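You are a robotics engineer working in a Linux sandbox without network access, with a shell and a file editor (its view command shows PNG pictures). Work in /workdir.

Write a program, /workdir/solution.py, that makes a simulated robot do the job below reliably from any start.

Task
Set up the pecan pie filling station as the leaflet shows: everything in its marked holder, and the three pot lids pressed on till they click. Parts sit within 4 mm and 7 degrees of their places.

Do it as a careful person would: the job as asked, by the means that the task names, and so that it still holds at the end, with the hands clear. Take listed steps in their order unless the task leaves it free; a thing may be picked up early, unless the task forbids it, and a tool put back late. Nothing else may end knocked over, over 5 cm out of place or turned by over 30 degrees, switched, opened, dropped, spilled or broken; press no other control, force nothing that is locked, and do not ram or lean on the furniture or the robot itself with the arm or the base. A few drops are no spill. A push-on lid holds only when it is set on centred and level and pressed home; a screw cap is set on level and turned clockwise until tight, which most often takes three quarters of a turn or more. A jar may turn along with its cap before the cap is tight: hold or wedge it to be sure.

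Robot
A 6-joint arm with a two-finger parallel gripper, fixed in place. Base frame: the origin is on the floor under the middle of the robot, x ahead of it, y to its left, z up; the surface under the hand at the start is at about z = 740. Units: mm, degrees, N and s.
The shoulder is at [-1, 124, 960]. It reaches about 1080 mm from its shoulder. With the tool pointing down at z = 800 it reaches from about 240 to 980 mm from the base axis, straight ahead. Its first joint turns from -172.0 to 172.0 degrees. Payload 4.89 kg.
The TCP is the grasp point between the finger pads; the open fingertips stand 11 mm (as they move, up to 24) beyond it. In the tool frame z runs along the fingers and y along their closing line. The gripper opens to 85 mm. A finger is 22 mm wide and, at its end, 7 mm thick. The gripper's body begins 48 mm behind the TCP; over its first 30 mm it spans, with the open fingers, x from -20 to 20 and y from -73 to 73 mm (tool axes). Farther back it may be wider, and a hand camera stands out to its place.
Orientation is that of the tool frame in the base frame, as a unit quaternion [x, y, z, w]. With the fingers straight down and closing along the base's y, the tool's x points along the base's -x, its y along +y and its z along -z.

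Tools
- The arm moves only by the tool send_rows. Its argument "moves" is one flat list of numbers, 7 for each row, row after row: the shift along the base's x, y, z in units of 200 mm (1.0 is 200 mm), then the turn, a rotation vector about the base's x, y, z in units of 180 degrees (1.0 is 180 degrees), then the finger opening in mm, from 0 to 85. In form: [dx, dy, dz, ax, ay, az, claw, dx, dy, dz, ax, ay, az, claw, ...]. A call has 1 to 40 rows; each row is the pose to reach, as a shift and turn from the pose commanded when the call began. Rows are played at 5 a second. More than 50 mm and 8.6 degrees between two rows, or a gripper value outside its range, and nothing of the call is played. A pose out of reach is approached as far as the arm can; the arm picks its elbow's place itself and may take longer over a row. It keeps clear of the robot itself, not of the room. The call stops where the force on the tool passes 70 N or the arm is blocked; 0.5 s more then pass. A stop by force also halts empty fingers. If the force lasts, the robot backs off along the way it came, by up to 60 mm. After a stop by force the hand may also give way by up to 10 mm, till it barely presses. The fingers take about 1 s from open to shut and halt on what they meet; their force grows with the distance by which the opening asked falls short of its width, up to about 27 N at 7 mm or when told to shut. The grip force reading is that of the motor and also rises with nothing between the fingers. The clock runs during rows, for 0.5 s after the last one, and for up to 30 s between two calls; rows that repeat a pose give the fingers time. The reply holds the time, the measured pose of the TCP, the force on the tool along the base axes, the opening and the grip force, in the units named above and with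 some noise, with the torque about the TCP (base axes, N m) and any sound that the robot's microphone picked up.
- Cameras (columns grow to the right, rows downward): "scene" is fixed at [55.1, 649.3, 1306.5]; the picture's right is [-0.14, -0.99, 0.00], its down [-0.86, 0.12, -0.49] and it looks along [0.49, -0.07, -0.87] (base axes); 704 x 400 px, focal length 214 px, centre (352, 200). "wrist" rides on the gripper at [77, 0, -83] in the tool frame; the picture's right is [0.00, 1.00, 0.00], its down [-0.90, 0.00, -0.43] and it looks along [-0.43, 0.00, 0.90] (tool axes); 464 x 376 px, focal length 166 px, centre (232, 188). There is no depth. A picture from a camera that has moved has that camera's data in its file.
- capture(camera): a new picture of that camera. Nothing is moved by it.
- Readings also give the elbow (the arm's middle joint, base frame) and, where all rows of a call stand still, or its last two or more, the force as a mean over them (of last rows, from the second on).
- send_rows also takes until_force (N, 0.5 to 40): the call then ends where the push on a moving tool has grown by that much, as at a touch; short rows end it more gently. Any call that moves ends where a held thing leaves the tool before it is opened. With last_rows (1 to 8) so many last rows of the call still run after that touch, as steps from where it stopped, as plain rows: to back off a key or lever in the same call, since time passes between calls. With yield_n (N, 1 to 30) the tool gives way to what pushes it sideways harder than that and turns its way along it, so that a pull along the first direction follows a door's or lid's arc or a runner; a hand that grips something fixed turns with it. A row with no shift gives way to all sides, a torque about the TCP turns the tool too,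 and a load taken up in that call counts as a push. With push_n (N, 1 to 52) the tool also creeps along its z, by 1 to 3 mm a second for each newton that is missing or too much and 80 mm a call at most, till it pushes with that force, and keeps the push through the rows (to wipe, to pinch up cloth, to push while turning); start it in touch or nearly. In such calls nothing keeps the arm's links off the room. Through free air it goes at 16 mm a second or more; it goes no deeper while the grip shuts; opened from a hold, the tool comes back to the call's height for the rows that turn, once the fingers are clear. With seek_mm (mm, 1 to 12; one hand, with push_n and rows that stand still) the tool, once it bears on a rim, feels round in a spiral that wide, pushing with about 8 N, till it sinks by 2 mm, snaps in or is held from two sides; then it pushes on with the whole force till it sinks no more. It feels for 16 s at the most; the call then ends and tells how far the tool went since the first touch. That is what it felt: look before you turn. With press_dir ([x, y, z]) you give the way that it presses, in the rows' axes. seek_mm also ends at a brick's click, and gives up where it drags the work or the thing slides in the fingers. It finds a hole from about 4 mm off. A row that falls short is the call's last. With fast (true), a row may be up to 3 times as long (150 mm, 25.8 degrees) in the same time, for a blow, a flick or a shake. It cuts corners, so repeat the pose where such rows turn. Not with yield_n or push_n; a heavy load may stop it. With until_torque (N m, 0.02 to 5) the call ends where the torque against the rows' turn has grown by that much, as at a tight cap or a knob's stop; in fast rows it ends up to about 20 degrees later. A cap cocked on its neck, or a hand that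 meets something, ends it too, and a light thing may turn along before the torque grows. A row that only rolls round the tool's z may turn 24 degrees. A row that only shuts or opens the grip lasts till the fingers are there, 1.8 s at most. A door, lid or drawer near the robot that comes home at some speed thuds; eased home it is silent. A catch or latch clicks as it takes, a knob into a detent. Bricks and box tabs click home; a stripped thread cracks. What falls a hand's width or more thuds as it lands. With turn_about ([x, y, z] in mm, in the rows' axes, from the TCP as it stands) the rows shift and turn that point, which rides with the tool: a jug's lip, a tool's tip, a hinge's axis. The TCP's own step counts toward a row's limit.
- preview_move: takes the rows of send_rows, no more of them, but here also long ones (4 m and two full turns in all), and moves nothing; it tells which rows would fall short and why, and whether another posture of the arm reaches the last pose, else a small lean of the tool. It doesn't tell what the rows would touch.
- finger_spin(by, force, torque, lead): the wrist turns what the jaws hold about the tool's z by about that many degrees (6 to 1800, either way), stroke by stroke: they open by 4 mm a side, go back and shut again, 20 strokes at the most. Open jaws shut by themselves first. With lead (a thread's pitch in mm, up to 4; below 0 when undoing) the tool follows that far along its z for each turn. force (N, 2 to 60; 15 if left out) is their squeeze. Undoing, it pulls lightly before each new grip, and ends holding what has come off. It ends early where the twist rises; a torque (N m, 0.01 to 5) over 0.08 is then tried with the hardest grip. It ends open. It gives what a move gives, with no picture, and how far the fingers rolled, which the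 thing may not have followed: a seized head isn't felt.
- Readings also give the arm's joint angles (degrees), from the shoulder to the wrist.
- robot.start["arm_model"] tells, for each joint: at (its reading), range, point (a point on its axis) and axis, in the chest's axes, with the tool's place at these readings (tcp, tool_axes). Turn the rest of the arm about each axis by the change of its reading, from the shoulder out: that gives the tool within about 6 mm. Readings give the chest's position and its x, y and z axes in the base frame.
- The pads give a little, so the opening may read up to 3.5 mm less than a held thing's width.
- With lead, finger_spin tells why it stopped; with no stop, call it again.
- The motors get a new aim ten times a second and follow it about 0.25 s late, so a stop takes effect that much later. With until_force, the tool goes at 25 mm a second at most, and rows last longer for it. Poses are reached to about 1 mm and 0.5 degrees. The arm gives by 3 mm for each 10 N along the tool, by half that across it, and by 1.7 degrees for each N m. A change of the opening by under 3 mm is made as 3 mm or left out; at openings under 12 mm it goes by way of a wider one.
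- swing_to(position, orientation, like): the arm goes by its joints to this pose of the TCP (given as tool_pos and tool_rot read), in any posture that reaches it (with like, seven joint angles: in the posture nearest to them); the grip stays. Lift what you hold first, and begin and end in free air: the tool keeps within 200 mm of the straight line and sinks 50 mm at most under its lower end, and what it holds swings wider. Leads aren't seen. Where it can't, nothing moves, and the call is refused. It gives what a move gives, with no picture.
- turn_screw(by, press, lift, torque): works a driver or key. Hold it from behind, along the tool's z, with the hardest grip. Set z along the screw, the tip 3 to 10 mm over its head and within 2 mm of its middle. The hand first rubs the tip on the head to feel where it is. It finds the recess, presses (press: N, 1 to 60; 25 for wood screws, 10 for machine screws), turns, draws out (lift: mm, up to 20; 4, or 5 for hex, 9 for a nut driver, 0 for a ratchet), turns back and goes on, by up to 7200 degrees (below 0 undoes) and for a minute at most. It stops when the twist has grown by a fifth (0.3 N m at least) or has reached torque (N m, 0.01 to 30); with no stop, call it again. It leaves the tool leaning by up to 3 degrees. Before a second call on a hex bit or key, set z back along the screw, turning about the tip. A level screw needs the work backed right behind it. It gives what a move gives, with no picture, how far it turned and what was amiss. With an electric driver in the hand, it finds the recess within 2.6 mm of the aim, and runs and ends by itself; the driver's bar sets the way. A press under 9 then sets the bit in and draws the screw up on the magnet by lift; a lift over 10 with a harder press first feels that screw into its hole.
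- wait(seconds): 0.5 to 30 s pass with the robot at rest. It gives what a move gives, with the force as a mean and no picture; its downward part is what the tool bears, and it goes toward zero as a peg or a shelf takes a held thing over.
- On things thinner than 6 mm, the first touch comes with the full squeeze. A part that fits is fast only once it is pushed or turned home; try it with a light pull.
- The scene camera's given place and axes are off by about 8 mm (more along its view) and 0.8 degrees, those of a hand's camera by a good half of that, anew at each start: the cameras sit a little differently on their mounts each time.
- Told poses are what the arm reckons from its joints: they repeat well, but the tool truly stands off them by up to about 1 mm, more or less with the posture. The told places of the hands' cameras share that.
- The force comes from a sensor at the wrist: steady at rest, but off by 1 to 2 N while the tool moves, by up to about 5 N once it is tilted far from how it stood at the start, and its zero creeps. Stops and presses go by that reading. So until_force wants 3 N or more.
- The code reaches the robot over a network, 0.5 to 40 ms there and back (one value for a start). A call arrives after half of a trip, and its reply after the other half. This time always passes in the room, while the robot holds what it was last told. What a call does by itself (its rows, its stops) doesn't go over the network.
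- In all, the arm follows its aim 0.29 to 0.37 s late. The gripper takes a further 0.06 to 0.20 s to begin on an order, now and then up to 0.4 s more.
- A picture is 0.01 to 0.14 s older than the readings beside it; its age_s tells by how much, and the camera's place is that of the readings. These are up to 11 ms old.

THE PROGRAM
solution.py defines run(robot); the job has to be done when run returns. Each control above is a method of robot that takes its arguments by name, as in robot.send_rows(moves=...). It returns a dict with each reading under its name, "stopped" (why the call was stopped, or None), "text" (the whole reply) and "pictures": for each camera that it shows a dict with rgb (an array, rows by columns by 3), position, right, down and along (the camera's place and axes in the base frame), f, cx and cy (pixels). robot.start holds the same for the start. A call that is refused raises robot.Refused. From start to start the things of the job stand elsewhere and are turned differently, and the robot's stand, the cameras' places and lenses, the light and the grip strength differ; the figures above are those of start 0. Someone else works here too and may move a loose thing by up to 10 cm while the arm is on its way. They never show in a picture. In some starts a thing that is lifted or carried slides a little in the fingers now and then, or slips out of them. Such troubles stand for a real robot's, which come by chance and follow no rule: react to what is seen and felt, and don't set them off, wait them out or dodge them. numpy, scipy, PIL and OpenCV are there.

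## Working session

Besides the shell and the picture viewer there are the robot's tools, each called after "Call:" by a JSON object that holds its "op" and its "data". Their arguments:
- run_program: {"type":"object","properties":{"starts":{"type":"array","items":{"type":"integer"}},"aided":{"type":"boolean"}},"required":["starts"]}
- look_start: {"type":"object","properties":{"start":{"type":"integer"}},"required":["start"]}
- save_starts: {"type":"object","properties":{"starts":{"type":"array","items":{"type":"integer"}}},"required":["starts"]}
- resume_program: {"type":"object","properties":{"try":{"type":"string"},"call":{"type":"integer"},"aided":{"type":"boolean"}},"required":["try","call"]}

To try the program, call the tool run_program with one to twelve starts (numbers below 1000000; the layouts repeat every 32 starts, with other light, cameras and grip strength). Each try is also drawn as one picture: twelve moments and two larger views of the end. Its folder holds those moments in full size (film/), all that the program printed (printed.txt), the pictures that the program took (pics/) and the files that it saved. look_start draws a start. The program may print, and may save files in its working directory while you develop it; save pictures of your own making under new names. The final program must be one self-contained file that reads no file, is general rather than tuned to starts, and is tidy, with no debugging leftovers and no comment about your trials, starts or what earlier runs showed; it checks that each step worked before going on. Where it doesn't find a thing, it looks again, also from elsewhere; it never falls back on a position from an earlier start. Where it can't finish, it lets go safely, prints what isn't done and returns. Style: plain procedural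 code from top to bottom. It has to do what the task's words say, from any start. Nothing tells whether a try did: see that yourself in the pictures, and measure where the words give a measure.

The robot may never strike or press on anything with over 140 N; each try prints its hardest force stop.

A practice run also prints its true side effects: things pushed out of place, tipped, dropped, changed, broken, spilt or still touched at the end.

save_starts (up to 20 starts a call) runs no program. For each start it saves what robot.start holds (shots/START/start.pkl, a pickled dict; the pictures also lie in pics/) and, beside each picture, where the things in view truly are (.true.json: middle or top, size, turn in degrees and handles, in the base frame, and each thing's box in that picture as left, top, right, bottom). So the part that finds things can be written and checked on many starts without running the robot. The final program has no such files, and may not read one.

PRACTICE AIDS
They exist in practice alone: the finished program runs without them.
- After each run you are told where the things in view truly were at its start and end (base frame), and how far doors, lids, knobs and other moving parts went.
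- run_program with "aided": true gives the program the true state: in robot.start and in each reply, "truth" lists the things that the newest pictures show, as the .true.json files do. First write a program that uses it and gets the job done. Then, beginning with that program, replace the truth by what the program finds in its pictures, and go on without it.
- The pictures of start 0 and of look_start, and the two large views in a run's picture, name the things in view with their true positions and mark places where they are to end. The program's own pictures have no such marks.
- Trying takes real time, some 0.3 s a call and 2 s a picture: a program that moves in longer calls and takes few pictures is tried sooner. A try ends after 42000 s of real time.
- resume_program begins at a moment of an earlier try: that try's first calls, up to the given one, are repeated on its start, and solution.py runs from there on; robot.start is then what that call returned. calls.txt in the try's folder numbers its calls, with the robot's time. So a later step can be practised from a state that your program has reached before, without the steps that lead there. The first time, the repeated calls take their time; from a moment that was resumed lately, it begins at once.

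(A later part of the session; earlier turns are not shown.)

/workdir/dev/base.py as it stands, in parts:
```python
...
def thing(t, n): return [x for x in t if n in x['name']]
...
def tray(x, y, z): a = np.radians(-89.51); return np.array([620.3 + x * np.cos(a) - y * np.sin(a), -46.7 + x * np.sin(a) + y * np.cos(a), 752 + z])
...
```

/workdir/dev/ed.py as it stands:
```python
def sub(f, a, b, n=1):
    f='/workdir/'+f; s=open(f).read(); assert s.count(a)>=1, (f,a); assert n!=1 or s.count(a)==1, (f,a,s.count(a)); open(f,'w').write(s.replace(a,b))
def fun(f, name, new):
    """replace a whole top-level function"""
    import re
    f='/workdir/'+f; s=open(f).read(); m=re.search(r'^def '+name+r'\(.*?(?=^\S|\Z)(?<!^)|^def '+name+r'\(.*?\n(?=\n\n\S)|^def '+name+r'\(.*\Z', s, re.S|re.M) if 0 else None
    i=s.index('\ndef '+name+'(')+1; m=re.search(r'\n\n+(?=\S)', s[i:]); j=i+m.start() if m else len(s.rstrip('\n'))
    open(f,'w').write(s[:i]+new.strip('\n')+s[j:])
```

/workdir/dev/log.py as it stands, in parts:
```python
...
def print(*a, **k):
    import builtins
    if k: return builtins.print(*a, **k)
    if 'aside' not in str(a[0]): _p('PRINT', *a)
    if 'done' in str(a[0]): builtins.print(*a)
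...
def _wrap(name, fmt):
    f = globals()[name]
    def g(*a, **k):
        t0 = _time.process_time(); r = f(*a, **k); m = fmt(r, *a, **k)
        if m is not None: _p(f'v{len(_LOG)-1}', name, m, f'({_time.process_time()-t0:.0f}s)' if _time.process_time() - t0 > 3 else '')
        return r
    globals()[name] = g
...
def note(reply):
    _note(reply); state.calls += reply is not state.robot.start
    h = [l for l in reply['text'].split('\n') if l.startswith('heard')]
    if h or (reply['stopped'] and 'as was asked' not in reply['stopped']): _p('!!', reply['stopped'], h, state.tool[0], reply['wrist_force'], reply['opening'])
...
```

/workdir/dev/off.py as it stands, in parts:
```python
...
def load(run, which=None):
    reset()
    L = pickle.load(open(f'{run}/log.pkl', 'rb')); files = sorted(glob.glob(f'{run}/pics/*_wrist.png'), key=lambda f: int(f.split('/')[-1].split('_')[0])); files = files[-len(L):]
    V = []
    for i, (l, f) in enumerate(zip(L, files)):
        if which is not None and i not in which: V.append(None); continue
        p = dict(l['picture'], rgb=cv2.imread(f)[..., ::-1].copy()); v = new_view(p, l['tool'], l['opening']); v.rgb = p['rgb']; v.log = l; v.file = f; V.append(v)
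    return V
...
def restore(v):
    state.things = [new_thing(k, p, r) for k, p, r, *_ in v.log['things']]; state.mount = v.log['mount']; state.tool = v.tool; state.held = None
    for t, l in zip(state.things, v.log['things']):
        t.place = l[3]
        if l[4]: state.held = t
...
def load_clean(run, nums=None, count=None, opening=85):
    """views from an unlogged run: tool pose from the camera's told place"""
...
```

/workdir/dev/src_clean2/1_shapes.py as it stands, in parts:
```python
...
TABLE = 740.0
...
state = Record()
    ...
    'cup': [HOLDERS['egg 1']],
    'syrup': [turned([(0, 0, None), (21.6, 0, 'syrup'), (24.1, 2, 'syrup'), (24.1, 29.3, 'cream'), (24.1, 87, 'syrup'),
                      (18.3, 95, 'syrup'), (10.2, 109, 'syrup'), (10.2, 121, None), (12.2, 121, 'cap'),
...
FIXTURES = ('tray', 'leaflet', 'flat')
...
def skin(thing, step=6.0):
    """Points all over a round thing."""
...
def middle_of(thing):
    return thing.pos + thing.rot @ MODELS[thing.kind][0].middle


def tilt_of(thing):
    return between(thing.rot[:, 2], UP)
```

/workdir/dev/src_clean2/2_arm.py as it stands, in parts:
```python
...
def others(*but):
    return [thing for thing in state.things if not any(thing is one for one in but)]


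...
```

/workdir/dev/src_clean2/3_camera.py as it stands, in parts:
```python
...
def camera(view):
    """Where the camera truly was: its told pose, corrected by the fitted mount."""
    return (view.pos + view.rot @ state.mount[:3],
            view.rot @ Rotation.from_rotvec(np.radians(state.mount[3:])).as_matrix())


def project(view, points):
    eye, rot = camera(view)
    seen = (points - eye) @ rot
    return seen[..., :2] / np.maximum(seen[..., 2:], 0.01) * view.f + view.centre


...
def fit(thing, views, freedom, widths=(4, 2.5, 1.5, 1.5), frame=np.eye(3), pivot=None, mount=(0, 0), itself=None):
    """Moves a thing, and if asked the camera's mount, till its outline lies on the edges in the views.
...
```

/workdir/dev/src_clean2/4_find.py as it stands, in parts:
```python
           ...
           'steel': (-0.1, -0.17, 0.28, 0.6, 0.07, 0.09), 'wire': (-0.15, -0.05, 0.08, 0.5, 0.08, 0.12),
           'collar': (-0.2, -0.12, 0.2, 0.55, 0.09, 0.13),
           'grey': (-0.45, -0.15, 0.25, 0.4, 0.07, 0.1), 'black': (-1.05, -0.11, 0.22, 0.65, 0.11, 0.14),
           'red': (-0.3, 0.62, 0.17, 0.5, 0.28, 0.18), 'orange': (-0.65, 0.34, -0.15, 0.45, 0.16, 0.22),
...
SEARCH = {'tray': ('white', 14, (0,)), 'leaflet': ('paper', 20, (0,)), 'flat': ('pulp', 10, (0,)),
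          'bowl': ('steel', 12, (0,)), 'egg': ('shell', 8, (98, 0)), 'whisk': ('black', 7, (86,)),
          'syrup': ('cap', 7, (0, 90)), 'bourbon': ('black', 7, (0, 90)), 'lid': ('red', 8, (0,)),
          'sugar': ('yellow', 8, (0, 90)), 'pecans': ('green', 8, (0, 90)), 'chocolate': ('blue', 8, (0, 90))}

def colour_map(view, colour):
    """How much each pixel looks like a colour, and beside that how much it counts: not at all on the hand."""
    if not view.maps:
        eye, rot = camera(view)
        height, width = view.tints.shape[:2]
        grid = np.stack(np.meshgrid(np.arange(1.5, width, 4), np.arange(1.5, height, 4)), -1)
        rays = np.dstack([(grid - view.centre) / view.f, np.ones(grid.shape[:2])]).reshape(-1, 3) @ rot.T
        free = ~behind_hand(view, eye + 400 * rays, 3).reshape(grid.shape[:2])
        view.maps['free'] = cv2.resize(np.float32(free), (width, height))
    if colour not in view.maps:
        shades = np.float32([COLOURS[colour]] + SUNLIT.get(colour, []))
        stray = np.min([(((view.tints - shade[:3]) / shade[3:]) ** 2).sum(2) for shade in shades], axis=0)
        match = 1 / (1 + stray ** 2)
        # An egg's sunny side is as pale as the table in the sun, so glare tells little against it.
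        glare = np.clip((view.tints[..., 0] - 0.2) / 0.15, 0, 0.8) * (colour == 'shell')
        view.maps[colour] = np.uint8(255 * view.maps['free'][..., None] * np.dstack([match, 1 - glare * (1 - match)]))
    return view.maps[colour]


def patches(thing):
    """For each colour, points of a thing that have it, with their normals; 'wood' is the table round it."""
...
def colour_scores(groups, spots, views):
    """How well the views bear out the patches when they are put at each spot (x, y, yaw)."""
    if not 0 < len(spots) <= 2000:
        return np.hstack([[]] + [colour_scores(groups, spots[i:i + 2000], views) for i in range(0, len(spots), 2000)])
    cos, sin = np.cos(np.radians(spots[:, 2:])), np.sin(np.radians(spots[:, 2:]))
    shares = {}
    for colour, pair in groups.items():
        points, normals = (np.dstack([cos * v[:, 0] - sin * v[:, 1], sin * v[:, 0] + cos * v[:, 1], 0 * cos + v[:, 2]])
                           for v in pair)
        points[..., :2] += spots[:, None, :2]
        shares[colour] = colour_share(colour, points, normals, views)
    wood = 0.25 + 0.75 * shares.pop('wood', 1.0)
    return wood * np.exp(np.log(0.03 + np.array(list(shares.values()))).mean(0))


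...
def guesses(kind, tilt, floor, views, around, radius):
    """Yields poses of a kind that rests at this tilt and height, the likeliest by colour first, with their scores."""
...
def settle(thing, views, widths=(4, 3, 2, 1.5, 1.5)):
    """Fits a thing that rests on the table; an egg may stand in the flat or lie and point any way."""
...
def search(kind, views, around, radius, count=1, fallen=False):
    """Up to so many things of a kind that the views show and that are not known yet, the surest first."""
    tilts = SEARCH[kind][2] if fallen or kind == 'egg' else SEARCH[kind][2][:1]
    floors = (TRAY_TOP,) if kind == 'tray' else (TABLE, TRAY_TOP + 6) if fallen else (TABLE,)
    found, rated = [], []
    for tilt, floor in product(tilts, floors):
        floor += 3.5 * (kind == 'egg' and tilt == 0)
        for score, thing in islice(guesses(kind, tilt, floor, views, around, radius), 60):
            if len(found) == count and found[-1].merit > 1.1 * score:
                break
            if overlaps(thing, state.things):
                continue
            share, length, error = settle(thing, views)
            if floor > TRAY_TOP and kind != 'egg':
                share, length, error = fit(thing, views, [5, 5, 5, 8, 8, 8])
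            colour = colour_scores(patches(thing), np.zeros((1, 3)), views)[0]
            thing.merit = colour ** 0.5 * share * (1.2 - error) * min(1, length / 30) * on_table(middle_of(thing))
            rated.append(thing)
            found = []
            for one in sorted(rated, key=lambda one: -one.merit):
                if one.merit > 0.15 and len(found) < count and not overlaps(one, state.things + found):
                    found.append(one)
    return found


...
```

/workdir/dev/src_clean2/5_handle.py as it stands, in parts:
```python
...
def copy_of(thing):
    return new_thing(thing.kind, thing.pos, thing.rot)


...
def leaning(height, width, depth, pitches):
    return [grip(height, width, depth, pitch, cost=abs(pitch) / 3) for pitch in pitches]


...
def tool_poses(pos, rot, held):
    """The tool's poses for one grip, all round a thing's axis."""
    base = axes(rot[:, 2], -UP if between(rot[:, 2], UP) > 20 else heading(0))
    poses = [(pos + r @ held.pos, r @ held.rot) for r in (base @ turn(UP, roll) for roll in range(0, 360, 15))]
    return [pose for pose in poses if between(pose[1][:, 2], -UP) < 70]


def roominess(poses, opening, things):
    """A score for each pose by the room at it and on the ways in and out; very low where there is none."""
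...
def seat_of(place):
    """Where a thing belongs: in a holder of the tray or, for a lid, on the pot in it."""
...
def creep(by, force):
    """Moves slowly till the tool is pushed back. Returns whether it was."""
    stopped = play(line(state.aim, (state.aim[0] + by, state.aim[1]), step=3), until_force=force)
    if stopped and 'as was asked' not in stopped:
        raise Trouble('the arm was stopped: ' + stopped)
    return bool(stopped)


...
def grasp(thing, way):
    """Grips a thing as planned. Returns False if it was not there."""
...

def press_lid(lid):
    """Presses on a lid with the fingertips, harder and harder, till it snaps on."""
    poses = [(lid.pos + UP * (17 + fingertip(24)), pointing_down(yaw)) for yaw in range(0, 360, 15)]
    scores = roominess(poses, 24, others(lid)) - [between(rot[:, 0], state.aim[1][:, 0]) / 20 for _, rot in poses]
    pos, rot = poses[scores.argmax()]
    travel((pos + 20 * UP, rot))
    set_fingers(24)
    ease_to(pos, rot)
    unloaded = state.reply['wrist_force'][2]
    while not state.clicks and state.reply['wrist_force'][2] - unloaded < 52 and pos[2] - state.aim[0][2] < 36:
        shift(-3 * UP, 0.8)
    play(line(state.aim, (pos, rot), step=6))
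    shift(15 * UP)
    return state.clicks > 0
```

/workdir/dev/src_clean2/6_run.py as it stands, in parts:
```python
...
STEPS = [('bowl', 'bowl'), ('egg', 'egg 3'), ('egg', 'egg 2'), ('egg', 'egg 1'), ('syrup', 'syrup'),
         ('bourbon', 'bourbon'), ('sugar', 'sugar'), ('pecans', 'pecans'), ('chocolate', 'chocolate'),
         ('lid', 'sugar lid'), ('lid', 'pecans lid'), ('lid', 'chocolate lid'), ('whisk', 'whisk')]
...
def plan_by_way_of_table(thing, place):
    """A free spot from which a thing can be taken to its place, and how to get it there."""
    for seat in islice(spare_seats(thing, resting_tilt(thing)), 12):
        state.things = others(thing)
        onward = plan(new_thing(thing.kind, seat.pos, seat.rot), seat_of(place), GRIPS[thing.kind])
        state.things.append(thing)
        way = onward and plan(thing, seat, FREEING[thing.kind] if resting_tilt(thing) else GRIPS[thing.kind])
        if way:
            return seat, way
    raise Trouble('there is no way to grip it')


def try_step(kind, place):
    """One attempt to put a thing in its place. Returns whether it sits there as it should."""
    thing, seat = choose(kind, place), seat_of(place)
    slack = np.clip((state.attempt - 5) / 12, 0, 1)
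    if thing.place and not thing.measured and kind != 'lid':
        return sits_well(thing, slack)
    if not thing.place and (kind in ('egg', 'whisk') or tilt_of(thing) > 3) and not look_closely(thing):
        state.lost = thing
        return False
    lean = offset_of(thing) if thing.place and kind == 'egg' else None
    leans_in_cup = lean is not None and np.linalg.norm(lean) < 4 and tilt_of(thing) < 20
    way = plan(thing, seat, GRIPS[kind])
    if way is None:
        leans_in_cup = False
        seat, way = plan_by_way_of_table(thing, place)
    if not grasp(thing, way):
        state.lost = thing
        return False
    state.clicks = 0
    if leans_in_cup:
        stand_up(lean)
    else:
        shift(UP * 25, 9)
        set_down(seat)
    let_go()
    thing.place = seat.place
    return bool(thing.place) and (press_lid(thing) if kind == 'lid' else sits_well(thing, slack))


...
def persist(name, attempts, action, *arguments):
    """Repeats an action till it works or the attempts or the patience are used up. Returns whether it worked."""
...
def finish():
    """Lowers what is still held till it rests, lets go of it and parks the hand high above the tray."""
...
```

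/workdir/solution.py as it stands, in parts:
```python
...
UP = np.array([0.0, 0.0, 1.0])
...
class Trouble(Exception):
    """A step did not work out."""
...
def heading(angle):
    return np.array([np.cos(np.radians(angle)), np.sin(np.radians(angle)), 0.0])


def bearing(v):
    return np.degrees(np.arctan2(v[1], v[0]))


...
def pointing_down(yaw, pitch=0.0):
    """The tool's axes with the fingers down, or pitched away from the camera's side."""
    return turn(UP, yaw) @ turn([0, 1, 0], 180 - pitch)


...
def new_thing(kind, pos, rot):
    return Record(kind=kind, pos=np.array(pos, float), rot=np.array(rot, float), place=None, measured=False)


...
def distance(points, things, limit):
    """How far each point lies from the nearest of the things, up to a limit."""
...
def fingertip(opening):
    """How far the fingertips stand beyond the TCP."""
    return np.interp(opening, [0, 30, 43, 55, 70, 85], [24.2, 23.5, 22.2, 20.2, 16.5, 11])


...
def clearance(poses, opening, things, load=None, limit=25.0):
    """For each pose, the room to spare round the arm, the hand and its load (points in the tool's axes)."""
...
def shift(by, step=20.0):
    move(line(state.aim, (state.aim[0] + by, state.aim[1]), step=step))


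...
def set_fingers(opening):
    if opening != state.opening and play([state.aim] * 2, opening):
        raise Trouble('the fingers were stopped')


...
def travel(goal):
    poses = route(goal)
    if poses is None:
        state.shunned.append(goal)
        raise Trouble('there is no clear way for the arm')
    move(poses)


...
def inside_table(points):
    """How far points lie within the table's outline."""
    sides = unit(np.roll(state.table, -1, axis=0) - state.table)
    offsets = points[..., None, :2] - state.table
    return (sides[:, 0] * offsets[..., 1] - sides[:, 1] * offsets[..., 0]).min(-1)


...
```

View /workdir/view/a.png

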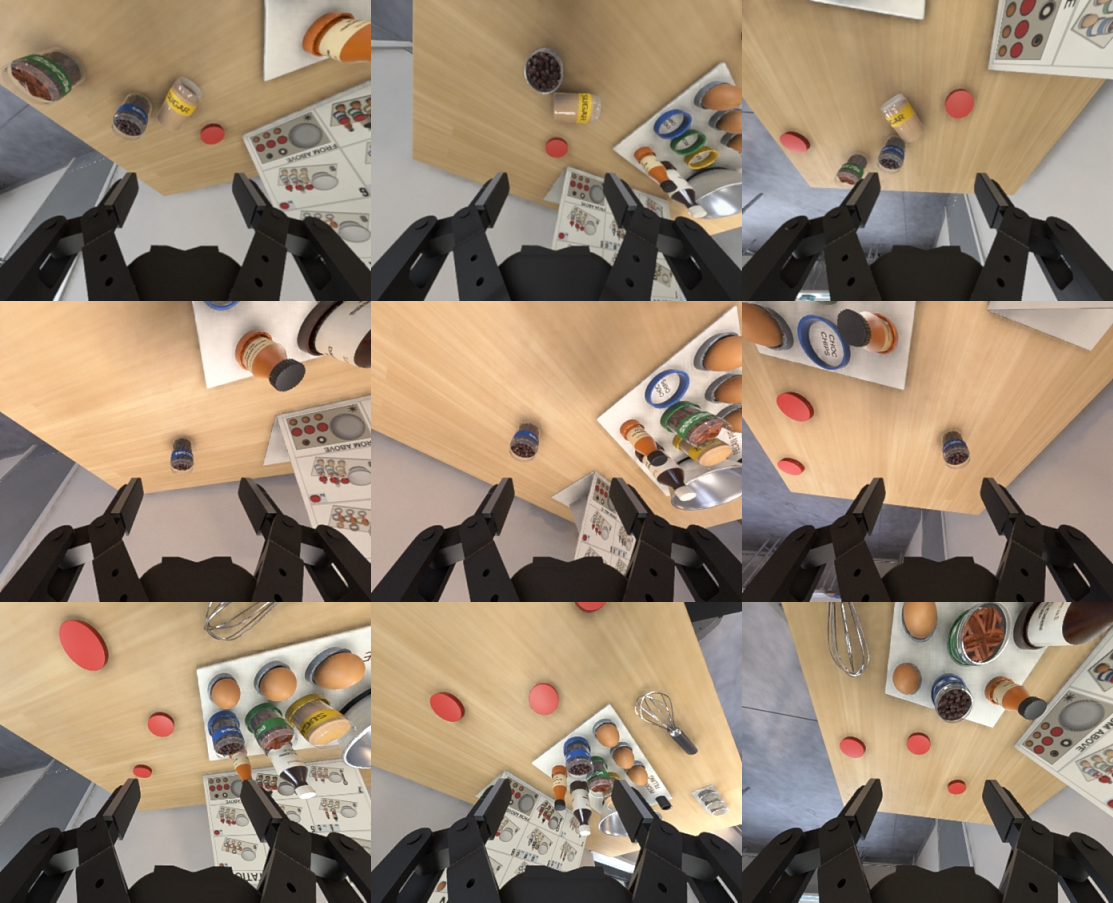

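```bash
cd /workdir; cat > dev/fall.py <<'E'
"""searches for fallen things: pos = real cases, neg = nothing to find"""
exec(open('/workdir/dev/off.py').read())
if os.environ.get('OLD'): exec(''.join(open(f).read() for f in sorted(glob.glob('/workdir/dev/src_clean2/*.py'))))
ORDER = [p for _, p in STEPS]
def setup(run, nums, upto):
    V = load_clean('/workdir/runs/' + run, nums=nums); state.tool = V[-1].tool
    state.things, state.mount, state.table = pickle.load(open(f'/tmp/cache_{run}.pkl', 'rb')); state.tray = state.things[0]
    for kind, place in STEPS[:upto]:
        t = next(t for t in state.things if t.kind == kind and not t.place); t.pos = seat_of(place).pos; t.rot = np.eye(3); t.place = place
    return V
def pos(case):
    run, nums, upto, kind, around = case
    V = setup(run, nums, upto)
    if kind == 'lid':
        state.things = [t for t in state.things if t.kind != 'lid']; n = 3
    else:
        t = next(t for t in state.things if t.kind == kind); state.things = others(t); n = 1
        if around is None: around = t.pos
    t0 = time.time(); r = search(kind, V, np.array(around, float) if len(V) == 3 and around is not None else state.tray.pos, 260 if len(V) == 3 and kind != 'lid' else 850, n, True)
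    return f'{run} {nums[0]} {kind} {[(round(float(t.merit), 2), middle_of(t).round().tolist(), round(tilt_of(t))) for t in r]} {time.time() - t0:.0f}s'
def neg(run):
    V = setup(run, list(range(3, 11)), 0); out = []; t0 = time.time()
    for kind in ('syrup', 'bourbon', 'sugar', 'pecans', 'chocolate', 'lid', 'egg', 'whisk', 'bowl'):
        out += [(kind, round(float(t.merit), 2), middle_of(t).round().tolist(), round(tilt_of(t))) for t in search(kind, V, state.tray.pos, 850, 1, True)]
    return f'{run} {out} {time.time() - t0:.0f}s'
CASES = [('040_start4994', [76, 77, 78], 4, 'syrup', [470, 480, 740])] + [('040_start4994', list(range(i, i + 8)), 4, 'syrup', None) for i in (79, 87, 95, 103)] + [
    ('040_start5005', [89, 90, 91], 6, 'sugar', [800, 250, 740]), ('040_start5006', [104, 105, 106], 8, 'chocolate', None), ('032_start1042', [125, 126, 127], 9, 'lid', None),
    ('024_start67', [98, 99, 100], 7, 'pecans', [850, 270, 740])] + [('032_start1042', [125, 126, 127], 9, k, None) for k in ('sugar', 'pecans', 'bourbon', 'syrup')]
if __name__ == '__main__':
    from multiprocessing import Pool
    with Pool(2) as p:
        for r in (p.imap(pos, CASES) if len(sys.argv) == 1 else p.imap(neg, [a.split('/')[-1] for a in sys.argv[1:]])): print(r, flush=True)
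E
OLD=1 timeout 280 python3 dev/fall.py
python3 - <<'E'
exec(open('/workdir/dev/ed.py').read())
sub('src/1_shapes.py', "(24.1, 29.3, 'cream')", "(24.1, 29.3, 'ivory')")
sub('src/4_find.py', "'collar': (-0.2, -0.12, 0.2, 0.55, 0.09, 0.13),\n", "'collar': (-0.2, -0.12, 0.2, 0.55, 0.09, 0.13), 'ivory': (0.1, -0.09, 0.15, 0.4, 0.11, 0.13),\n")
sub('src/4_find.py', '''def colour_map(view, colour):
    """How much each pixel looks like a colour, and beside that how much it counts: not at all on the hand."""
''', '''def covered(view, clouds):
    """Which pixels lie within the outline of any of these clouds of points."""
    eye, rot = camera(view)
    mask = np.zeros(view.tints.shape[:2], np.float32)
    for points in clouds:
        points = points[(points - eye) @ rot[:, 2] > 20]
        if len(points):
            cv2.fillConvexPoly(mask, cv2.convexHull(np.int32(project(view, points))), 1)
    return mask


def colour_map(view, colour):
    """How much each pixel looks like a colour, and how much it counts: not at all on the hand or a known thing."""
''')
sub('src/4_find.py', """        view.maps['free'] = cv2.resize(np.float32(free), (width, height))
""", """        known = [skin(thing, 12) for thing in state.things if thing.kind not in FIXTURES + ('whisk',)]
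        view.maps['free'] = cv2.resize(np.float32(free), (width, height)) * (1 - covered(view, known))
""")
sub('src/4_find.py', """    found, rated = [], []
""", """    found, rated = [], []
    for view in views:
        view.maps = {}
""")
E
timeout 280 python3 dev/fall.py
```

```text
040_start4994 76 syrup [(0.31, [428.0, 590.0, 764.0], 90)] 11s
040_start4994 79 syrup [] 45s
040_start4994 87 syrup [] 47s
040_start4994 95 syrup [] 45s
040_start4994 103 syrup [] 44s
040_start5005 89 sugar [(0.28, [813.0, 261.0, 767.0], 90)] 2s
040_start5006 104 chocolate [(0.52, [861.0, 424.0, 782.0], 0)] 0s
032_start1042 125 lid [(0.9, [646.0, 234.0, 747.0], 5), (0.65, [842.0, 240.0, 749.0], 4), (0.64, [567.0, 89.0, 747.0], 0)] 1s
024_start67 98 pecans [(0.34, [893.0, 270.0, 767.0], 90)] 1s
032_start1042 125 sugar [(0.24, [481.0, 463.0, 796.0], 2)] 0s
032_start1042 125 pecans [(0.16, [527.0, 399.0, 799.0], 3)] 0s
032_start1042 125 bourbon [(0.29, [620.0, 425.0, 807.0], 2)] 3s
032_start1042 125 syrup [] 20s
040_start4994 76 syrup [(0.43, [428.0, 590.0, 764.0], 90)] 11s
040_start4994 79 syrup [(0.29, [424.0, 585.0, 764.0], 90)] 35s
040_start4994 87 syrup [(0.18, [428.0, 574.0, 779.0], 91)] 40s
040_start4994 95 syrup [] 40s
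040_start4994 103 syrup [] 38s
040_start5005 89 sugar [(0.28, [813.0, 261.0, 767.0], 90)] 2s
040_start5006 104 chocolate [(0.52, [861.0, 424.0, 782.0], 0)] 0s
032_start1042 125 lid [(0.9, [646.0, 234.0, 747.0], 5), (0.65, [842.0, 240.0, 749.0], 4), (0.64, [567.0, 89.0, 747.0], 0)] 1s
024_start67 98 pecans [(0.34, [893.0, 270.0, 767.0], 90)] 1s
032_start1042 125 sugar [(0.23, [480.0, 461.0, 797.0], 2)] 0s
032_start1042 125 pecans [(0.17, [527.0, 399.0, 799.0], 3)] 0s
032_start1042 125 bourbon [(0.31, [620.0, 425.0, 807.0], 2)] 3s
032_start1042 125 syrup [(0.31, [565.0, 493.0, 818.0], 3)] 8s
```

```bash
cd /workdir; python3 - <<'E'
exec(open('/workdir/dev/ed.py').read())
sub('src/4_find.py', "np.log(0.03 + np.array(list(shares.values())))", "np.log(0.005 + np.array(list(shares.values())))")
E
timeout 280 python3 dev/fall.py; cp src/4_find.py /tmp/4a.py
python3 - <<'E'
exec(open('/workdir/dev/ed.py').read())
sub('src/4_find.py', """        match = 1 / (1 + stray ** 2)
""", """        match = 1 / (1 + stray ** 2)
        if colour == 'wood':
            grounds = [patches(thing)[SEARCH[thing.kind][0]][0] for thing in state.things if thing.kind in FIXTURES]
            match = np.maximum(match, 0.6 * covered(view, grounds))
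""")
E
timeout 280 python3 dev/fall.py
```

```text
040_start4994 76 syrup [(0.43, [428.0, 590.0, 764.0], 90)] 10s
040_start4994 79 syrup [(0.28, [424.0, 585.0, 764.0], 90)] 27s
040_start4994 87 syrup [(0.35, [428.0, 589.0, 764.0], 90)] 30s
040_start4994 95 syrup [] 35s
040_start4994 103 syrup [] 33s
040_start5005 89 sugar [(0.26, [813.0, 261.0, 767.0], 90)] 2s
040_start5006 104 chocolate [(0.51, [861.0, 424.0, 782.0], 0)] 0s
032_start1042 125 lid [(0.89, [646.0, 234.0, 747.0], 5), (0.64, [842.0, 240.0, 749.0], 4), (0.63, [567.0, 89.0, 747.0], 0)] 1s
024_start67 98 pecans [(0.31, [893.0, 270.0, 767.0], 90)] 1s
032_start1042 125 sugar [(0.23, [480.0, 461.0, 797.0], 2)] 0s
032_start1042 125 pecans [(0.17, [527.0, 399.0, 799.0], 3)] 0s
032_start1042 125 bourbon [(0.3, [620.0, 425.0, 807.0], 2)] 2s
032_start1042 125 syrup [(0.3, [565.0, 493.0, 818.0], 3)] 6s
040_start4994 76 syrup [(0.49, [428.0, 590.0, 764.0], 90)] 9s
040_start4994 79 syrup [(0.29, [423.0, 585.0, 764.0], 90)] 32s
040_start4994 87 syrup [(0.2, [427.0, 573.0, 778.0], 91)] 36s
040_start4994 95 syrup [(0.17, [592.0, 691.0, 764.0], 90)] 38s
040_start4994 103 syrup [(0.42, [428.0, 590.0, 765.0], 90)] 24s
040_start5005 89 sugar [(0.26, [813.0, 261.0, 767.0], 90)] 2s
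040_start5006 104 chocolate [(0.51, [861.0, 424.0, 782.0], 0)] 0s
032_start1042 125 lid [(0.89, [646.0, 234.0, 747.0], 5), (0.64, [842.0, 240.0, 749.0], 4), (0.63, [567.0, 89.0, 747.0], 0)] 1s
024_start67 98 pecans [(0.31, [893.0, 270.0, 767.0], 90)] 1s
032_start1042 125 sugar [(0.31, [479.0, 459.0, 800.0], 3)] 0s
032_start1042 125 pecans [(0.25, [527.0, 399.0, 799.0], 3)] 0s
032_start1042 125 bourbon [(0.38, [620.0, 425.0, 807.0], 2)] 2s
032_start1042 125 syrup [(0.38, [565.0, 493.0, 818.0], 3)] 5s
```

```bash
cd /workdir; cp /tmp/4a.py src/4_find.py; R="runs/040_start4993 runs/040_start4994 runs/040_start5000 runs/040_start5003 runs/040_start5009 runs/038_start1045 runs/038_start2006 runs/038_start2077"; (python3 dev/fall.py $R > /tmp/neg_new.txt; OLD=1 python3 dev/fall.py $R > /tmp/neg_old.txt; python3 dev/det2.py runs/040_* runs/038_* > /tmp/det_new.txt); cat /tmp/neg_new.txt; echo; cat /tmp/neg_old.txt; cat /tmp/det_new.txt
```

```text
Still running in the background as job /tmp/bash_jobs.1000/cdea489e3331 (pid 12466).
```

```bash
cd /workdir; cat /tmp/bash_jobs.1000/cdea489e3331/rc; cat /tmp/neg_new.txt; echo; cat /tmp/neg_old.txt; echo; cat /tmp/det_new.txt; md5sum solution.py; diff -r src dev/src_clean2
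```

```text
040_start4993 [('syrup', 0.17, [637.0, 402.0, 825.0], 9), ('egg', 0.16, [803.0, 257.0, 779.0], 95), ('whisk', 0.22, [423.0, 1026.0, 773.0], 87)] 195s
040_start4994 [('whisk', 0.23, [476.0, 903.0, 774.0], 87)] 260s
040_start5000 [('whisk', 0.22, [427.0, 1167.0, 773.0], 82)] 252s
040_start5003 [('whisk', 0.21, [668.0, 997.0, 773.0], 88)] 289s
040_start5009 [('egg', 0.2, [875.0, 301.0, 774.0], 103), ('whisk', 0.27, [1151.0, 190.0, 757.0], 86)] 202s
038_start1045 [('egg', 0.2, [833.0, -257.0, 788.0], 112), ('whisk', 0.18, [849.0, 137.0, 772.0], 83)] 270s
038_start2006 [('egg', 0.17, [806.0, 305.0, 772.0], 178), ('whisk', 0.16, [455.0, 1067.0, 773.0], 88)] 229s


b8e29293ea3f9eec22431aee857ce503  solution.py
diff -r src/1_shapes.py dev/src_clean2/1_shapes.py
128c128
<     'syrup': [turned([(0, 0, None), (21.6, 0, 'syrup'), (24.1, 2, 'syrup'), (24.1, 29.3, 'ivory'), (24.1, 87, 'syrup'),
---
>     'syrup': [turned([(0, 0, None), (21.6, 0, 'syrup'), (24.1, 2, 'syrup'), (24.1, 29.3, 'cream'), (24.1, 87, 'syrup'),
diff -r src/4_find.py dev/src_clean2/4_find.py
7c7
<            'collar': (-0.2, -0.12, 0.2, 0.55, 0.09, 0.13), 'ivory': (0.1, -0.09, 0.15, 0.4, 0.11, 0.13),
---
>            'collar': (-0.2, -0.12, 0.2, 0.55, 0.09, 0.13),
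27,37d26
< def covered(view, clouds):
<     """Which pixels lie within the outline of any of these clouds of points."""
<     eye, rot = camera(view)
<     mask = np.zeros(view.tints.shape[:2], np.float32)
<     for points in clouds:
<         points = points[(points - eye) @ rot[:, 2] > 20]
<         if len(points):
<             cv2.fillConvexPoly(mask, cv2.convexHull(np.int32(project(view, points))), 1)
<     return mask
< 
< 
39c28
<     """How much each pixel looks like a colour, and how much it counts: not at all on the hand or a known thing."""
---
>     """How much each pixel looks like a colour, and beside that how much it counts: not at all on the hand."""
46,47c35
<         known = [skin(thing, 12) for thing in state.things if thing.kind not in FIXTURES + ('whisk',)]
<         view.maps['free'] = cv2.resize(np.float32(free), (width, height)) * (1 - covered(view, known))
---
>         view.maps['free'] = cv2.resize(np.float32(free), (width, height))
112c100
<     return wood * np.exp(np.log(0.005 + np.array(list(shares.values()))).mean(0))
---
>     return wood * np.exp(np.log(0.03 + np.array(list(shares.values()))).mean(0))
204,205d191
<     for view in views:
<         view.maps = {}cat: /tmp/bash_jobs.1000/cdea489e3331/rc: No such file or directory
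cat: /tmp/neg_old.txt: No such file or directory
cat: /tmp/det_new.txt: No such file or directory
```

```bash
sleep 420; cat /tmp/bash_jobs.1000/cdea489e3331/rc; tail -1 /tmp/neg_new.txt; echo; cat /tmp/neg_old.txt; echo; cat /tmp/det_new.txt
```

```text
038_start2077 [('whisk', 0.2, [670.0, 524.0, 776.0], 85)] 311s

040_start4993 [('syrup', 0.16, [638.0, 402.0, 826.0], 9), ('lid', 0.16, [722.0, 80.0, 764.0], 6), ('egg', 0.18, [633.0, 180.0, 779.0], 98), ('whisk', 0.23, [440.0, 1009.0, 773.0], 88)] 198s
040_start4994 [('whisk', 0.24, [476.0, 903.0, 774.0], 86)] 243s
040_start5000 [('whisk', 0.22, [427.0, 1166.0, 773.0], 83), ('bowl', 0.2, [241.0, 1242.0, 786.0], 7)] 266s
040_start5003 [('whisk', 0.21, [668.0, 997.0, 773.0], 88)] 287s
040_start5009 [('whisk', 0.28, [1151.0, 190.0, 756.0], 86)] 251s
038_start1045 [('egg', 0.15, [529.0, 552.0, 779.0], 106), ('whisk', 0.22, [859.0, 242.0, 771.0], 88)] 275s
cat: /tmp/bash_jobs.1000/cdea489e3331/rc: No such file or directory
cat: /tmp/det_new.txt: No such file or directory
```

```bash
cd /workdir; tail -2 /tmp/neg_old.txt; cat /tmp/det_new.txt; cat > dev/x14.py <<'E'
exec(open('/workdir/dev/off.py').read()); exec(open('/workdir/dev/s4994.py').read())
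t = pickle.load(open('/tmp/syrup.pkl', 'rb')); state.things.append(t); state.aim = V[2].tool; state.reply = dict(opening=85)
for h, w in ((112, 27), (116, 24), (119, 24), (122, 24), (127, 24)):
  for depth in (8, 5):
    out = []
    for g in leaning(h, w, depth, (60, 75, 90, 105, 120, -60, -75, -90, -105, -120)):
        poses = tool_poses(t.pos, t.rot, g)
        out.append([max(-9, round(roominess(poses, g.width + gap, others(t)).max())) if poses else None for gap in (15, 8)])
    print(h, w, depth, out)
E
python3 dev/x14.py
```

```text
038_start2006 [('syrup', 0.17, [1100.0, 338.0, 785.0], 90), ('egg', 0.17, [849.0, 67.0, 761.0], 99), ('whisk', 0.15, [431.0, 793.0, 756.0], 86)] 202s
038_start2077 [('whisk', 0.19, [400.0, 1047.0, 773.0], 87)] 312s
040_start4993 [700.0, 1280.0] 
040_start4994 [700.0, 1280.0] 
040_start4996 [700.0, 1280.0] 
040_start4997 [700.0, 1280.0] 
040_start4999 [700.0, 1280.0] 
040_start5000 [700.0, 1280.0] 
040_start5002 [700.0, 1280.0] 
040_start5003 [700.0, 1280.0] 
040_start5005 [700.0, 1280.0] 
040_start5006 [700.0, 1280.0] 
040_start5008 [700.0, 1280.0] 
040_start5009 [700.0, 1280.0] bourbon d4 m0.43 tilt 0/0
038_start1045 [700.0, 1280.0] syrup d1 m0.25 tilt 0/0; flat d2 m0.20 tilt 0/0; egg d6 m0.17 tilt 112/98
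038_start2006 [700.0, 1280.0] 
038_start2021 [700.0, 1280.0] 
038_start2032 [700.0, 1280.0] egg d4 m0.36 tilt 100/88
038_start2061 [700.0, 1280.0] 
038_start2067 [700.0, 1280.0] 
038_start2077 [700.0, 1280.0] 
038_start2090 [700.0, 1280.0] 
112 27 8 [[-9, -9], [-9, -9], [-9, -9], [-9, -9], [-9, -9], [-9, -9], [-9, -9], [-9, -9], [-9, -9], [-9, -9]]
112 27 5 [[-9, -9], [-9, -9], [-9, -9], [-9, -9], [-9, -9], [-9, -9], [-9, -9], [-9, -9], [-9, -9], [-9, -9]]
116 24 8 [[-9, -9], [-9, -9], [-9, -9], [-9, -9], [-9, -9], [-9, -9], [-9, -9], [-9, -9], [-9, -9], [-9, -9]]
116 24 5 [[-9, -9], [-9, -9], [-9, -9], [-9, -9], [-9, -9], [-9, -9], [-9, -9], [-9, -9], [-9, -9], [-9, -9]]
119 24 8 [[-9, -9], [-9, -9], [-9, -9], [-9, -9], [-9, -9], [-9, -9], [-9, -9], [-9, -9], [-9, -9], [-9, -9]]
119 24 5 [[-9, -9], [-9, -9], [-9, -9], [-9, -9], [-9, -9], [-9, -9], [-9, -9], [-9, -9], [-9, -9], [-9, -9]]
122 24 8 [[-9, -9], [-9, -9], [-9, -9], [-9, -9], [-9, -9], [-9, -9], [-9, -9], [-9, -9], [-9, -9], [-9, -9]]
122 24 5 [[-9, -9], [-9, -9], [-9, -9], [-9, -9], [-9, -9], [-9, -9], [-9, -9], [-9, -9], [-9, -9], [-9, -9]]
127 24 8 [[-9, -9], [-9, -9], [-9, -9], [-9, -9], [-9, -9], [-9, -9], [-9, -9], [-9, -9], [-9, -9], [-9, -9]]
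127 24 5 [[-9, -9], [-9, -9], [-9, 9], [-9, -9], [-9, -9], [-9, -9], [-9, -9], [-9, 9], [-9, -9], [-9, -9]]
```

```bash
cd /workdir; grep -l "no way to grip" runs/03[0-9]*/*.txt runs/04*/printed.txt 2>/dev/null; python3 - <<'E'
exec(open('/workdir/dev/ed.py').read())
sub('src/5_handle.py', '''def press_lid(lid):
''', '''def push_free(thing):
    """Slides a lying thing along its length with the shut fingers, from a tight spot to a roomier one."""
    body, middle, rest, lengths = skin(thing), middle_of(thing), others(thing), np.arange(0, 400, 15)
    options = []
    for angle in bearing(thing.rot[:, 2]) + np.array([0, 180]):
        way = heading(angle)
        behind = middle + way * (((body - middle) @ way).min() - 40) + UP * (fingertip(0) - 6)
        moved = body + lengths[:, None, None] * way
        rooms = np.minimum(distance(moved, rest, 60), inside_table(moved) - 30).min(1)
        for rot in (pointing_down(angle + yaw) for yaw in range(0, 360, 30)):
            gaps = clearance([(behind + (length + 30) * way, rot) for length in lengths], 0, rest)
            gaps = np.minimum.accumulate(np.minimum(gaps, clearance([(behind, rot)], 0, others())))
            able = (gaps > 0) & (np.minimum.accumulate(rooms) > rooms[0] - 5) & (rooms > rooms[0] + 10)
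            options += [(rooms[i] + min(gaps[i], 8) - lengths[i] / 12, behind, rot, way, lengths[i])
                        for i in np.flatnonzero(able)]
    if not options:
        raise Trouble('there is no way to grip it or to push it free')
    _, behind, rot, way, length = max(options, key=lambda option: option[0])
    set_fingers(0)
    travel((behind + 50 * UP, rot))
    state.lost = thing
    if not creep(-50 * UP, 6):
        creep((length + 30) * way, 9)
        thing.pos = thing.pos + max((state.tool[0] - behind) @ way - 30, 0) * way
        shift(-8 * way)


def press_lid(lid):
''')
sub('src/6_run.py', '''    """A free spot from which a thing can be taken to its place, and how to get it there."""
''', '''    """A free spot from which a thing can be taken to its place, and how to get it there; or None twice."""
''')
sub('src/6_run.py', '''            return seat, way
    raise Trouble('there is no way to grip it')
''', '''            return seat, way
    return None, None
''')
sub('src/6_run.py', '''    if not grasp(thing, way):
''', '''    if way is None:
        if tilt_of(thing) < 45 or state.attempt < 2:
            raise Trouble('there is no way to grip it')
        push_free(thing)
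        return False
    if not grasp(thing, way):
''')
E
cat > dev/res4994.py <<'E'
import pickle, base64, glob, types
things, mount, table = pickle.load(open('/tmp/s4994.pkl', 'rb'))
blob = base64.b64encode(pickle.dumps(dict(things=[(t.kind, t.pos.tolist(), t.rot.tolist(), t.place) for t in things], mount=mount.tolist(), table=table.tolist()))).decode()
src = ''.join(open(f).read() for f in sorted(glob.glob('/workdir/src/*.py'))) + open('/workdir/dev/log.py').read()
src += f'''
import base64 as _b
_S = _pk.loads(_b.b64decode("{blob}"))
_wrap('push_free', lambda r, t: f'{{middle_of(t)}} F {{state.reply["wrist_force"]}}')
def run(robot):
    state.robot, state.hands, state.things, state.tray, state.held, state.lost = robot, {{}}, [], None, None, None
    state.mount, state.wood, state.table = np.array(_S['mount']), np.array([5.1, 0.2, -0.33]), np.array(_S['table'])
    state.opening, state.clicks, state.misses = 0, 0, 0
    note(robot.start); state.aim = state.tool
    for k, p, r, pl in _S['things']:
        t = new_thing(k, p, r); t.place = pl; state.things.append(t)
    state.tray = state.things[0]
    state.lost = new_thing('syrup', state.tool[0] - 120 * UP, np.eye(3))
    print('done', persist('syrup', 8, try_step, 'syrup', 'syrup'))
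    finish()
'''
open('/workdir/solution.py', 'w').write(src)
E
python3 dev/res4994.py; sed -n 380,386p runs/040_start4994/calls.txt
```

```text
380 558.5 s send_rows
381 560.0 s send_rows
382 560.3 s preview_move
383 565.0 s send_rows
384 566.3 s send_rows
385 566.4 s preview_move
386 568.5 s send_rows
```

Call:
{"op": "resume_program", "data": {"try": "040_start4994", "call": 383, "aided": true}}

```text
start 4994: the program ran to its end; ended at 764 s after 103 calls; force stops 0; side effects: none; picture: runs/042_start4994/film.png
truly, at the start (base frame, mm): filling station tray middle [378.0, 419.0, 763.0], turned -44.0 degrees; small mixing bowl middle [179.0, 731.0, 778.0], turned 162.0 degrees; brown egg middle [-93.0, 547.0, 759.0], turned 39.0 degrees; brown egg middle [154.0, 402.0, 760.0], turned 87.0 degrees; brown egg middle [-11.0, 613.0, 761.0], turned -13.0 degrees; sugar pot middle [522.0, 180.0, 782.0], turned -33.0 degrees; pecan pot middle [605.0, 135.0, 782.0], turned -137.0 degrees; chocolate chip pot middle [693.0, 220.0, 782.0], turned 92.0 degrees; corn syrup bottle middle [445.0, 51.0, 807.0], turned 49.0 degrees; bourbon bottle middle [683.0, 111.0, 796.0], turned 30.0 degrees; short whisk middle [237.0, 269.0, 759.0], turned -52.0 degrees; pot lid middle [707.0, 4.0, 747.0], turned -166.0 degrees; pot lid middle [385.0, 120.0, 747.0], turned 129.0 degrees; pot lid middle [567.0, 39.0, 747.0], turned -63.0 degrees; leaflet middle [584.0, 585.0, 873.0], turned -48.0 degrees
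truly, at the end (base frame, mm): filling station tray middle [378.0, 419.0, 763.0], turned -44.0 degrees; small mixing bowl middle [313.0, 512.0, 789.0], turned 164.0 degrees; brown egg middle [389.0, 295.0, 779.0], turned -14.0 degrees; brown egg middle [450.0, 241.0, 779.0], turned 24.0 degrees; brown egg middle [333.0, 347.0, 779.0], turned -116.0 degrees; sugar pot middle [522.0, 180.0, 782.0], turned -33.0 degrees; pecan pot middle [605.0, 135.0, 782.0], turned -137.0 degrees; chocolate chip pot middle [693.0, 220.0, 782.0], turned 92.0 degrees; corn syrup bottle middle [467.0, 441.0, 818.0], turned 174.0 degrees; bourbon bottle middle [683.0, 111.0, 796.0], turned 30.0 degrees; short whisk middle [237.0, 269.0, 759.0], turned -52.0 degrees; pot lid middle [707.0, 4.0, 747.0], turned -166.0 degrees; pot lid middle [385.0, 120.0, 747.0], turned 129.0 degrees; pot lid middle [567.0, 39.0, 747.0], turned -63.0 degrees; leaflet middle [585.0, 586.0, 873.0], turned -48.0 degrees
done True
```

```bash
cd /workdir; cp dev/clean2.py solution.py; d=$(ls -d runs/*_start4994 | tail -1); echo $d; cut -c1-200 $d/trace.txt
```

```text
runs/042_start4994
 565.0 c0 !! stopped in row 21: the held thing left the tool; the commanded pose is now the measured one [] [467.2 441.5 919.5] [-0.2, 0.3, 1.1] 0.0
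 577.6 c8 v2 search syrup [(0.15, [422.0, 584.0, 764.0], 90)] (11s)
 577.6 c8 v2 find_again syrup (12s)
 596.9 c12 v4 look_closely syrup [0.45, 391.66, 0.44] [425.7 587.5 764. ] tilt 89.7 az 129 [true-me [ 3.3  1.5 -0. ] tilt 90] 
 596.9 c12 PRINT syrup: there is no way to grip it
 609.1 c16 v6 look_closely syrup [0.8, 398.47, 0.36] [427.8 589.7 764.8] tilt 90.1 az 132 [true-me [ 1.2 -0.7 -0.8] tilt 90] 
 609.1 c16 PRINT syrup: there is no way to grip it
 621.7 c20 v8 look_closely syrup [0.83, 397.01, 0.36] [428.  589.7 764.7] tilt 90.1 az 132 [true-me [ 1.  -0.7 -0.7] tilt 90] 
 657.5 c27 v8 push_free [258.3 779.2 764.7] F [-0.4, 0.5, 0.4] 
 657.5 c27 v8 try_step syrup False ----------------- (4s)
 670.4 c35 v11 search syrup [(0.57, [257.0, 783.0, 764.0], 90)] (11s)
 670.4 c35 v11 find_again syrup (12s)
 687.9 c39 v13 look_closely syrup [0.88, 414.75, 0.31] [257.2 783.5 764.1] tilt 90.0 az 131 [true-me [ 0.8 -0.5 -0.1] tilt 90] 
 693.5 c42 v14 still_there syrup True [0.73, 235.57, 0.44] [true-me [ 0.6  0.2 -0.1] tilt 90] 
 701.0 c45 v14 grasp syrup True score 33 beta -60 tilt 30 open 63 width 45.2 grip 40.6 
 706.7 c48 v15 in hand 0.91 foot [-1.2  1.   0.8] turn [-0.  -0.1 -0. ] width 45.2 tilt 90.3 [true-me [ 0.2 -1.8 -0.5] tilt 90]
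 706.7 c48 v15 seen_seat [0. 0. 0.] [0.79, 280.94, 0.33] 
 709.4 c50 v15 creep True foot z 764.3 xy [288.8 858.6] F [-0.5, 1.6, -1.9] 
 712.9 c52 v15 try_step syrup False ----------------- 
 719.6 c57 v17 look_closely syrup [0.86, 416.74, 0.34] [271.1 792.5 763.9] tilt 90.1 az -105 [true-me [ 0.9 -0.5  0.1] tilt 90] 
 727.0 c60 v18 still_there syrup True [0.77, 208.09, 0.35] [true-me [ 0.5 -1.3  0.1] tilt 90] 
 735.5 c63 v18 grasp syrup True score 34 beta -55 tilt 35 open 63 width 45.2 grip 41.1 
 743.1 c66 v19 in hand 0.90 foot [-7.3  0.5  7.8] turn [-0.1  1.9 -0.1] width 45.2 tilt 2.0 [true-me [ 0.1 -1.1  1.9] tilt 2]
 743.1 c66 v19 seen_seat [ 0.5  0.  -0. ] [0.88, 352.13, 0.32] 
 748.1 c68 v19 creep True foot z 749.0 xy [467.6 441.8] F [0.7, 0.4, -1.8] 
 761.2 c75 v21 look_closely syrup [0.87, 317.28, 0.29] [466.7 442.1 818.9] tilt 0.0 az 61 [true-me [ 0.3 -1.1 -0.9] tilt 0] 
 761.2 c75 v21 sits_well syrup True off [-0.8  0.6  0. ] foot 0.94 
 761.2 c75 v21 try_step syrup True ----------------- 
 761.2 c75 PRINT done True
```

```bash
cd /workdir; cat > dev/x18.py <<'E'
exec(open('/workdir/dev/off.py').read())
V = load('/workdir/runs/042_start4994', [0, 1, 2])[:3]; restore(V[2]); state.tray = state.things[0]; state.table = V[2].log['table']
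around = np.array([467.2, 441.5, 740]); true = np.array([429, 589, 764])
for i, (s, t) in enumerate(islice(guesses('syrup', 90, TABLE, V, around, 260), 60)):
    if np.linalg.norm(middle_of(t) - true) < 40:
        m0 = middle_of(t); r0 = fit(copy_of(t), V, [5, 5, 0, 0, 0, 5], (4, 3, 2, 1.5, 1.5)); r = settle(t, V)
        print(i, round(s, 2), m0, np.round(r0, 2), np.round(r, 2), middle_of(t), bearing(t.rot[:, 2]), colour_scores(patches(t), np.zeros((1, 3)), V))
E
python3 dev/x18.py
```

```text
1 0.32 [421.59 582.83 764.1 ] [  0.36 348.44   0.47] [  0.36 348.44   0.47] [422.48 584.35 764.1 ] 123.92076796933478 [0.33]
9 0.23 [447.41 583.81 764.1 ] [  0.39 336.36   0.49] [  0.39 336.36   0.49] [443.55 582.93 764.1 ] -34.86023934646601 [0.23]
40 0.12 [421.32 593.82 764.1 ] [  0.27 377.68   0.53] [  0.27 377.68   0.53] [424.62 591.48 764.1 ] 113.5995644474963 [0.23]
43 0.12 [407.41 589.2  764.1 ] [  0.21 265.86   0.53] [  0.21 265.86   0.53] [405.48 588.54 764.1 ] 151.33656947623888 [0.16]
```

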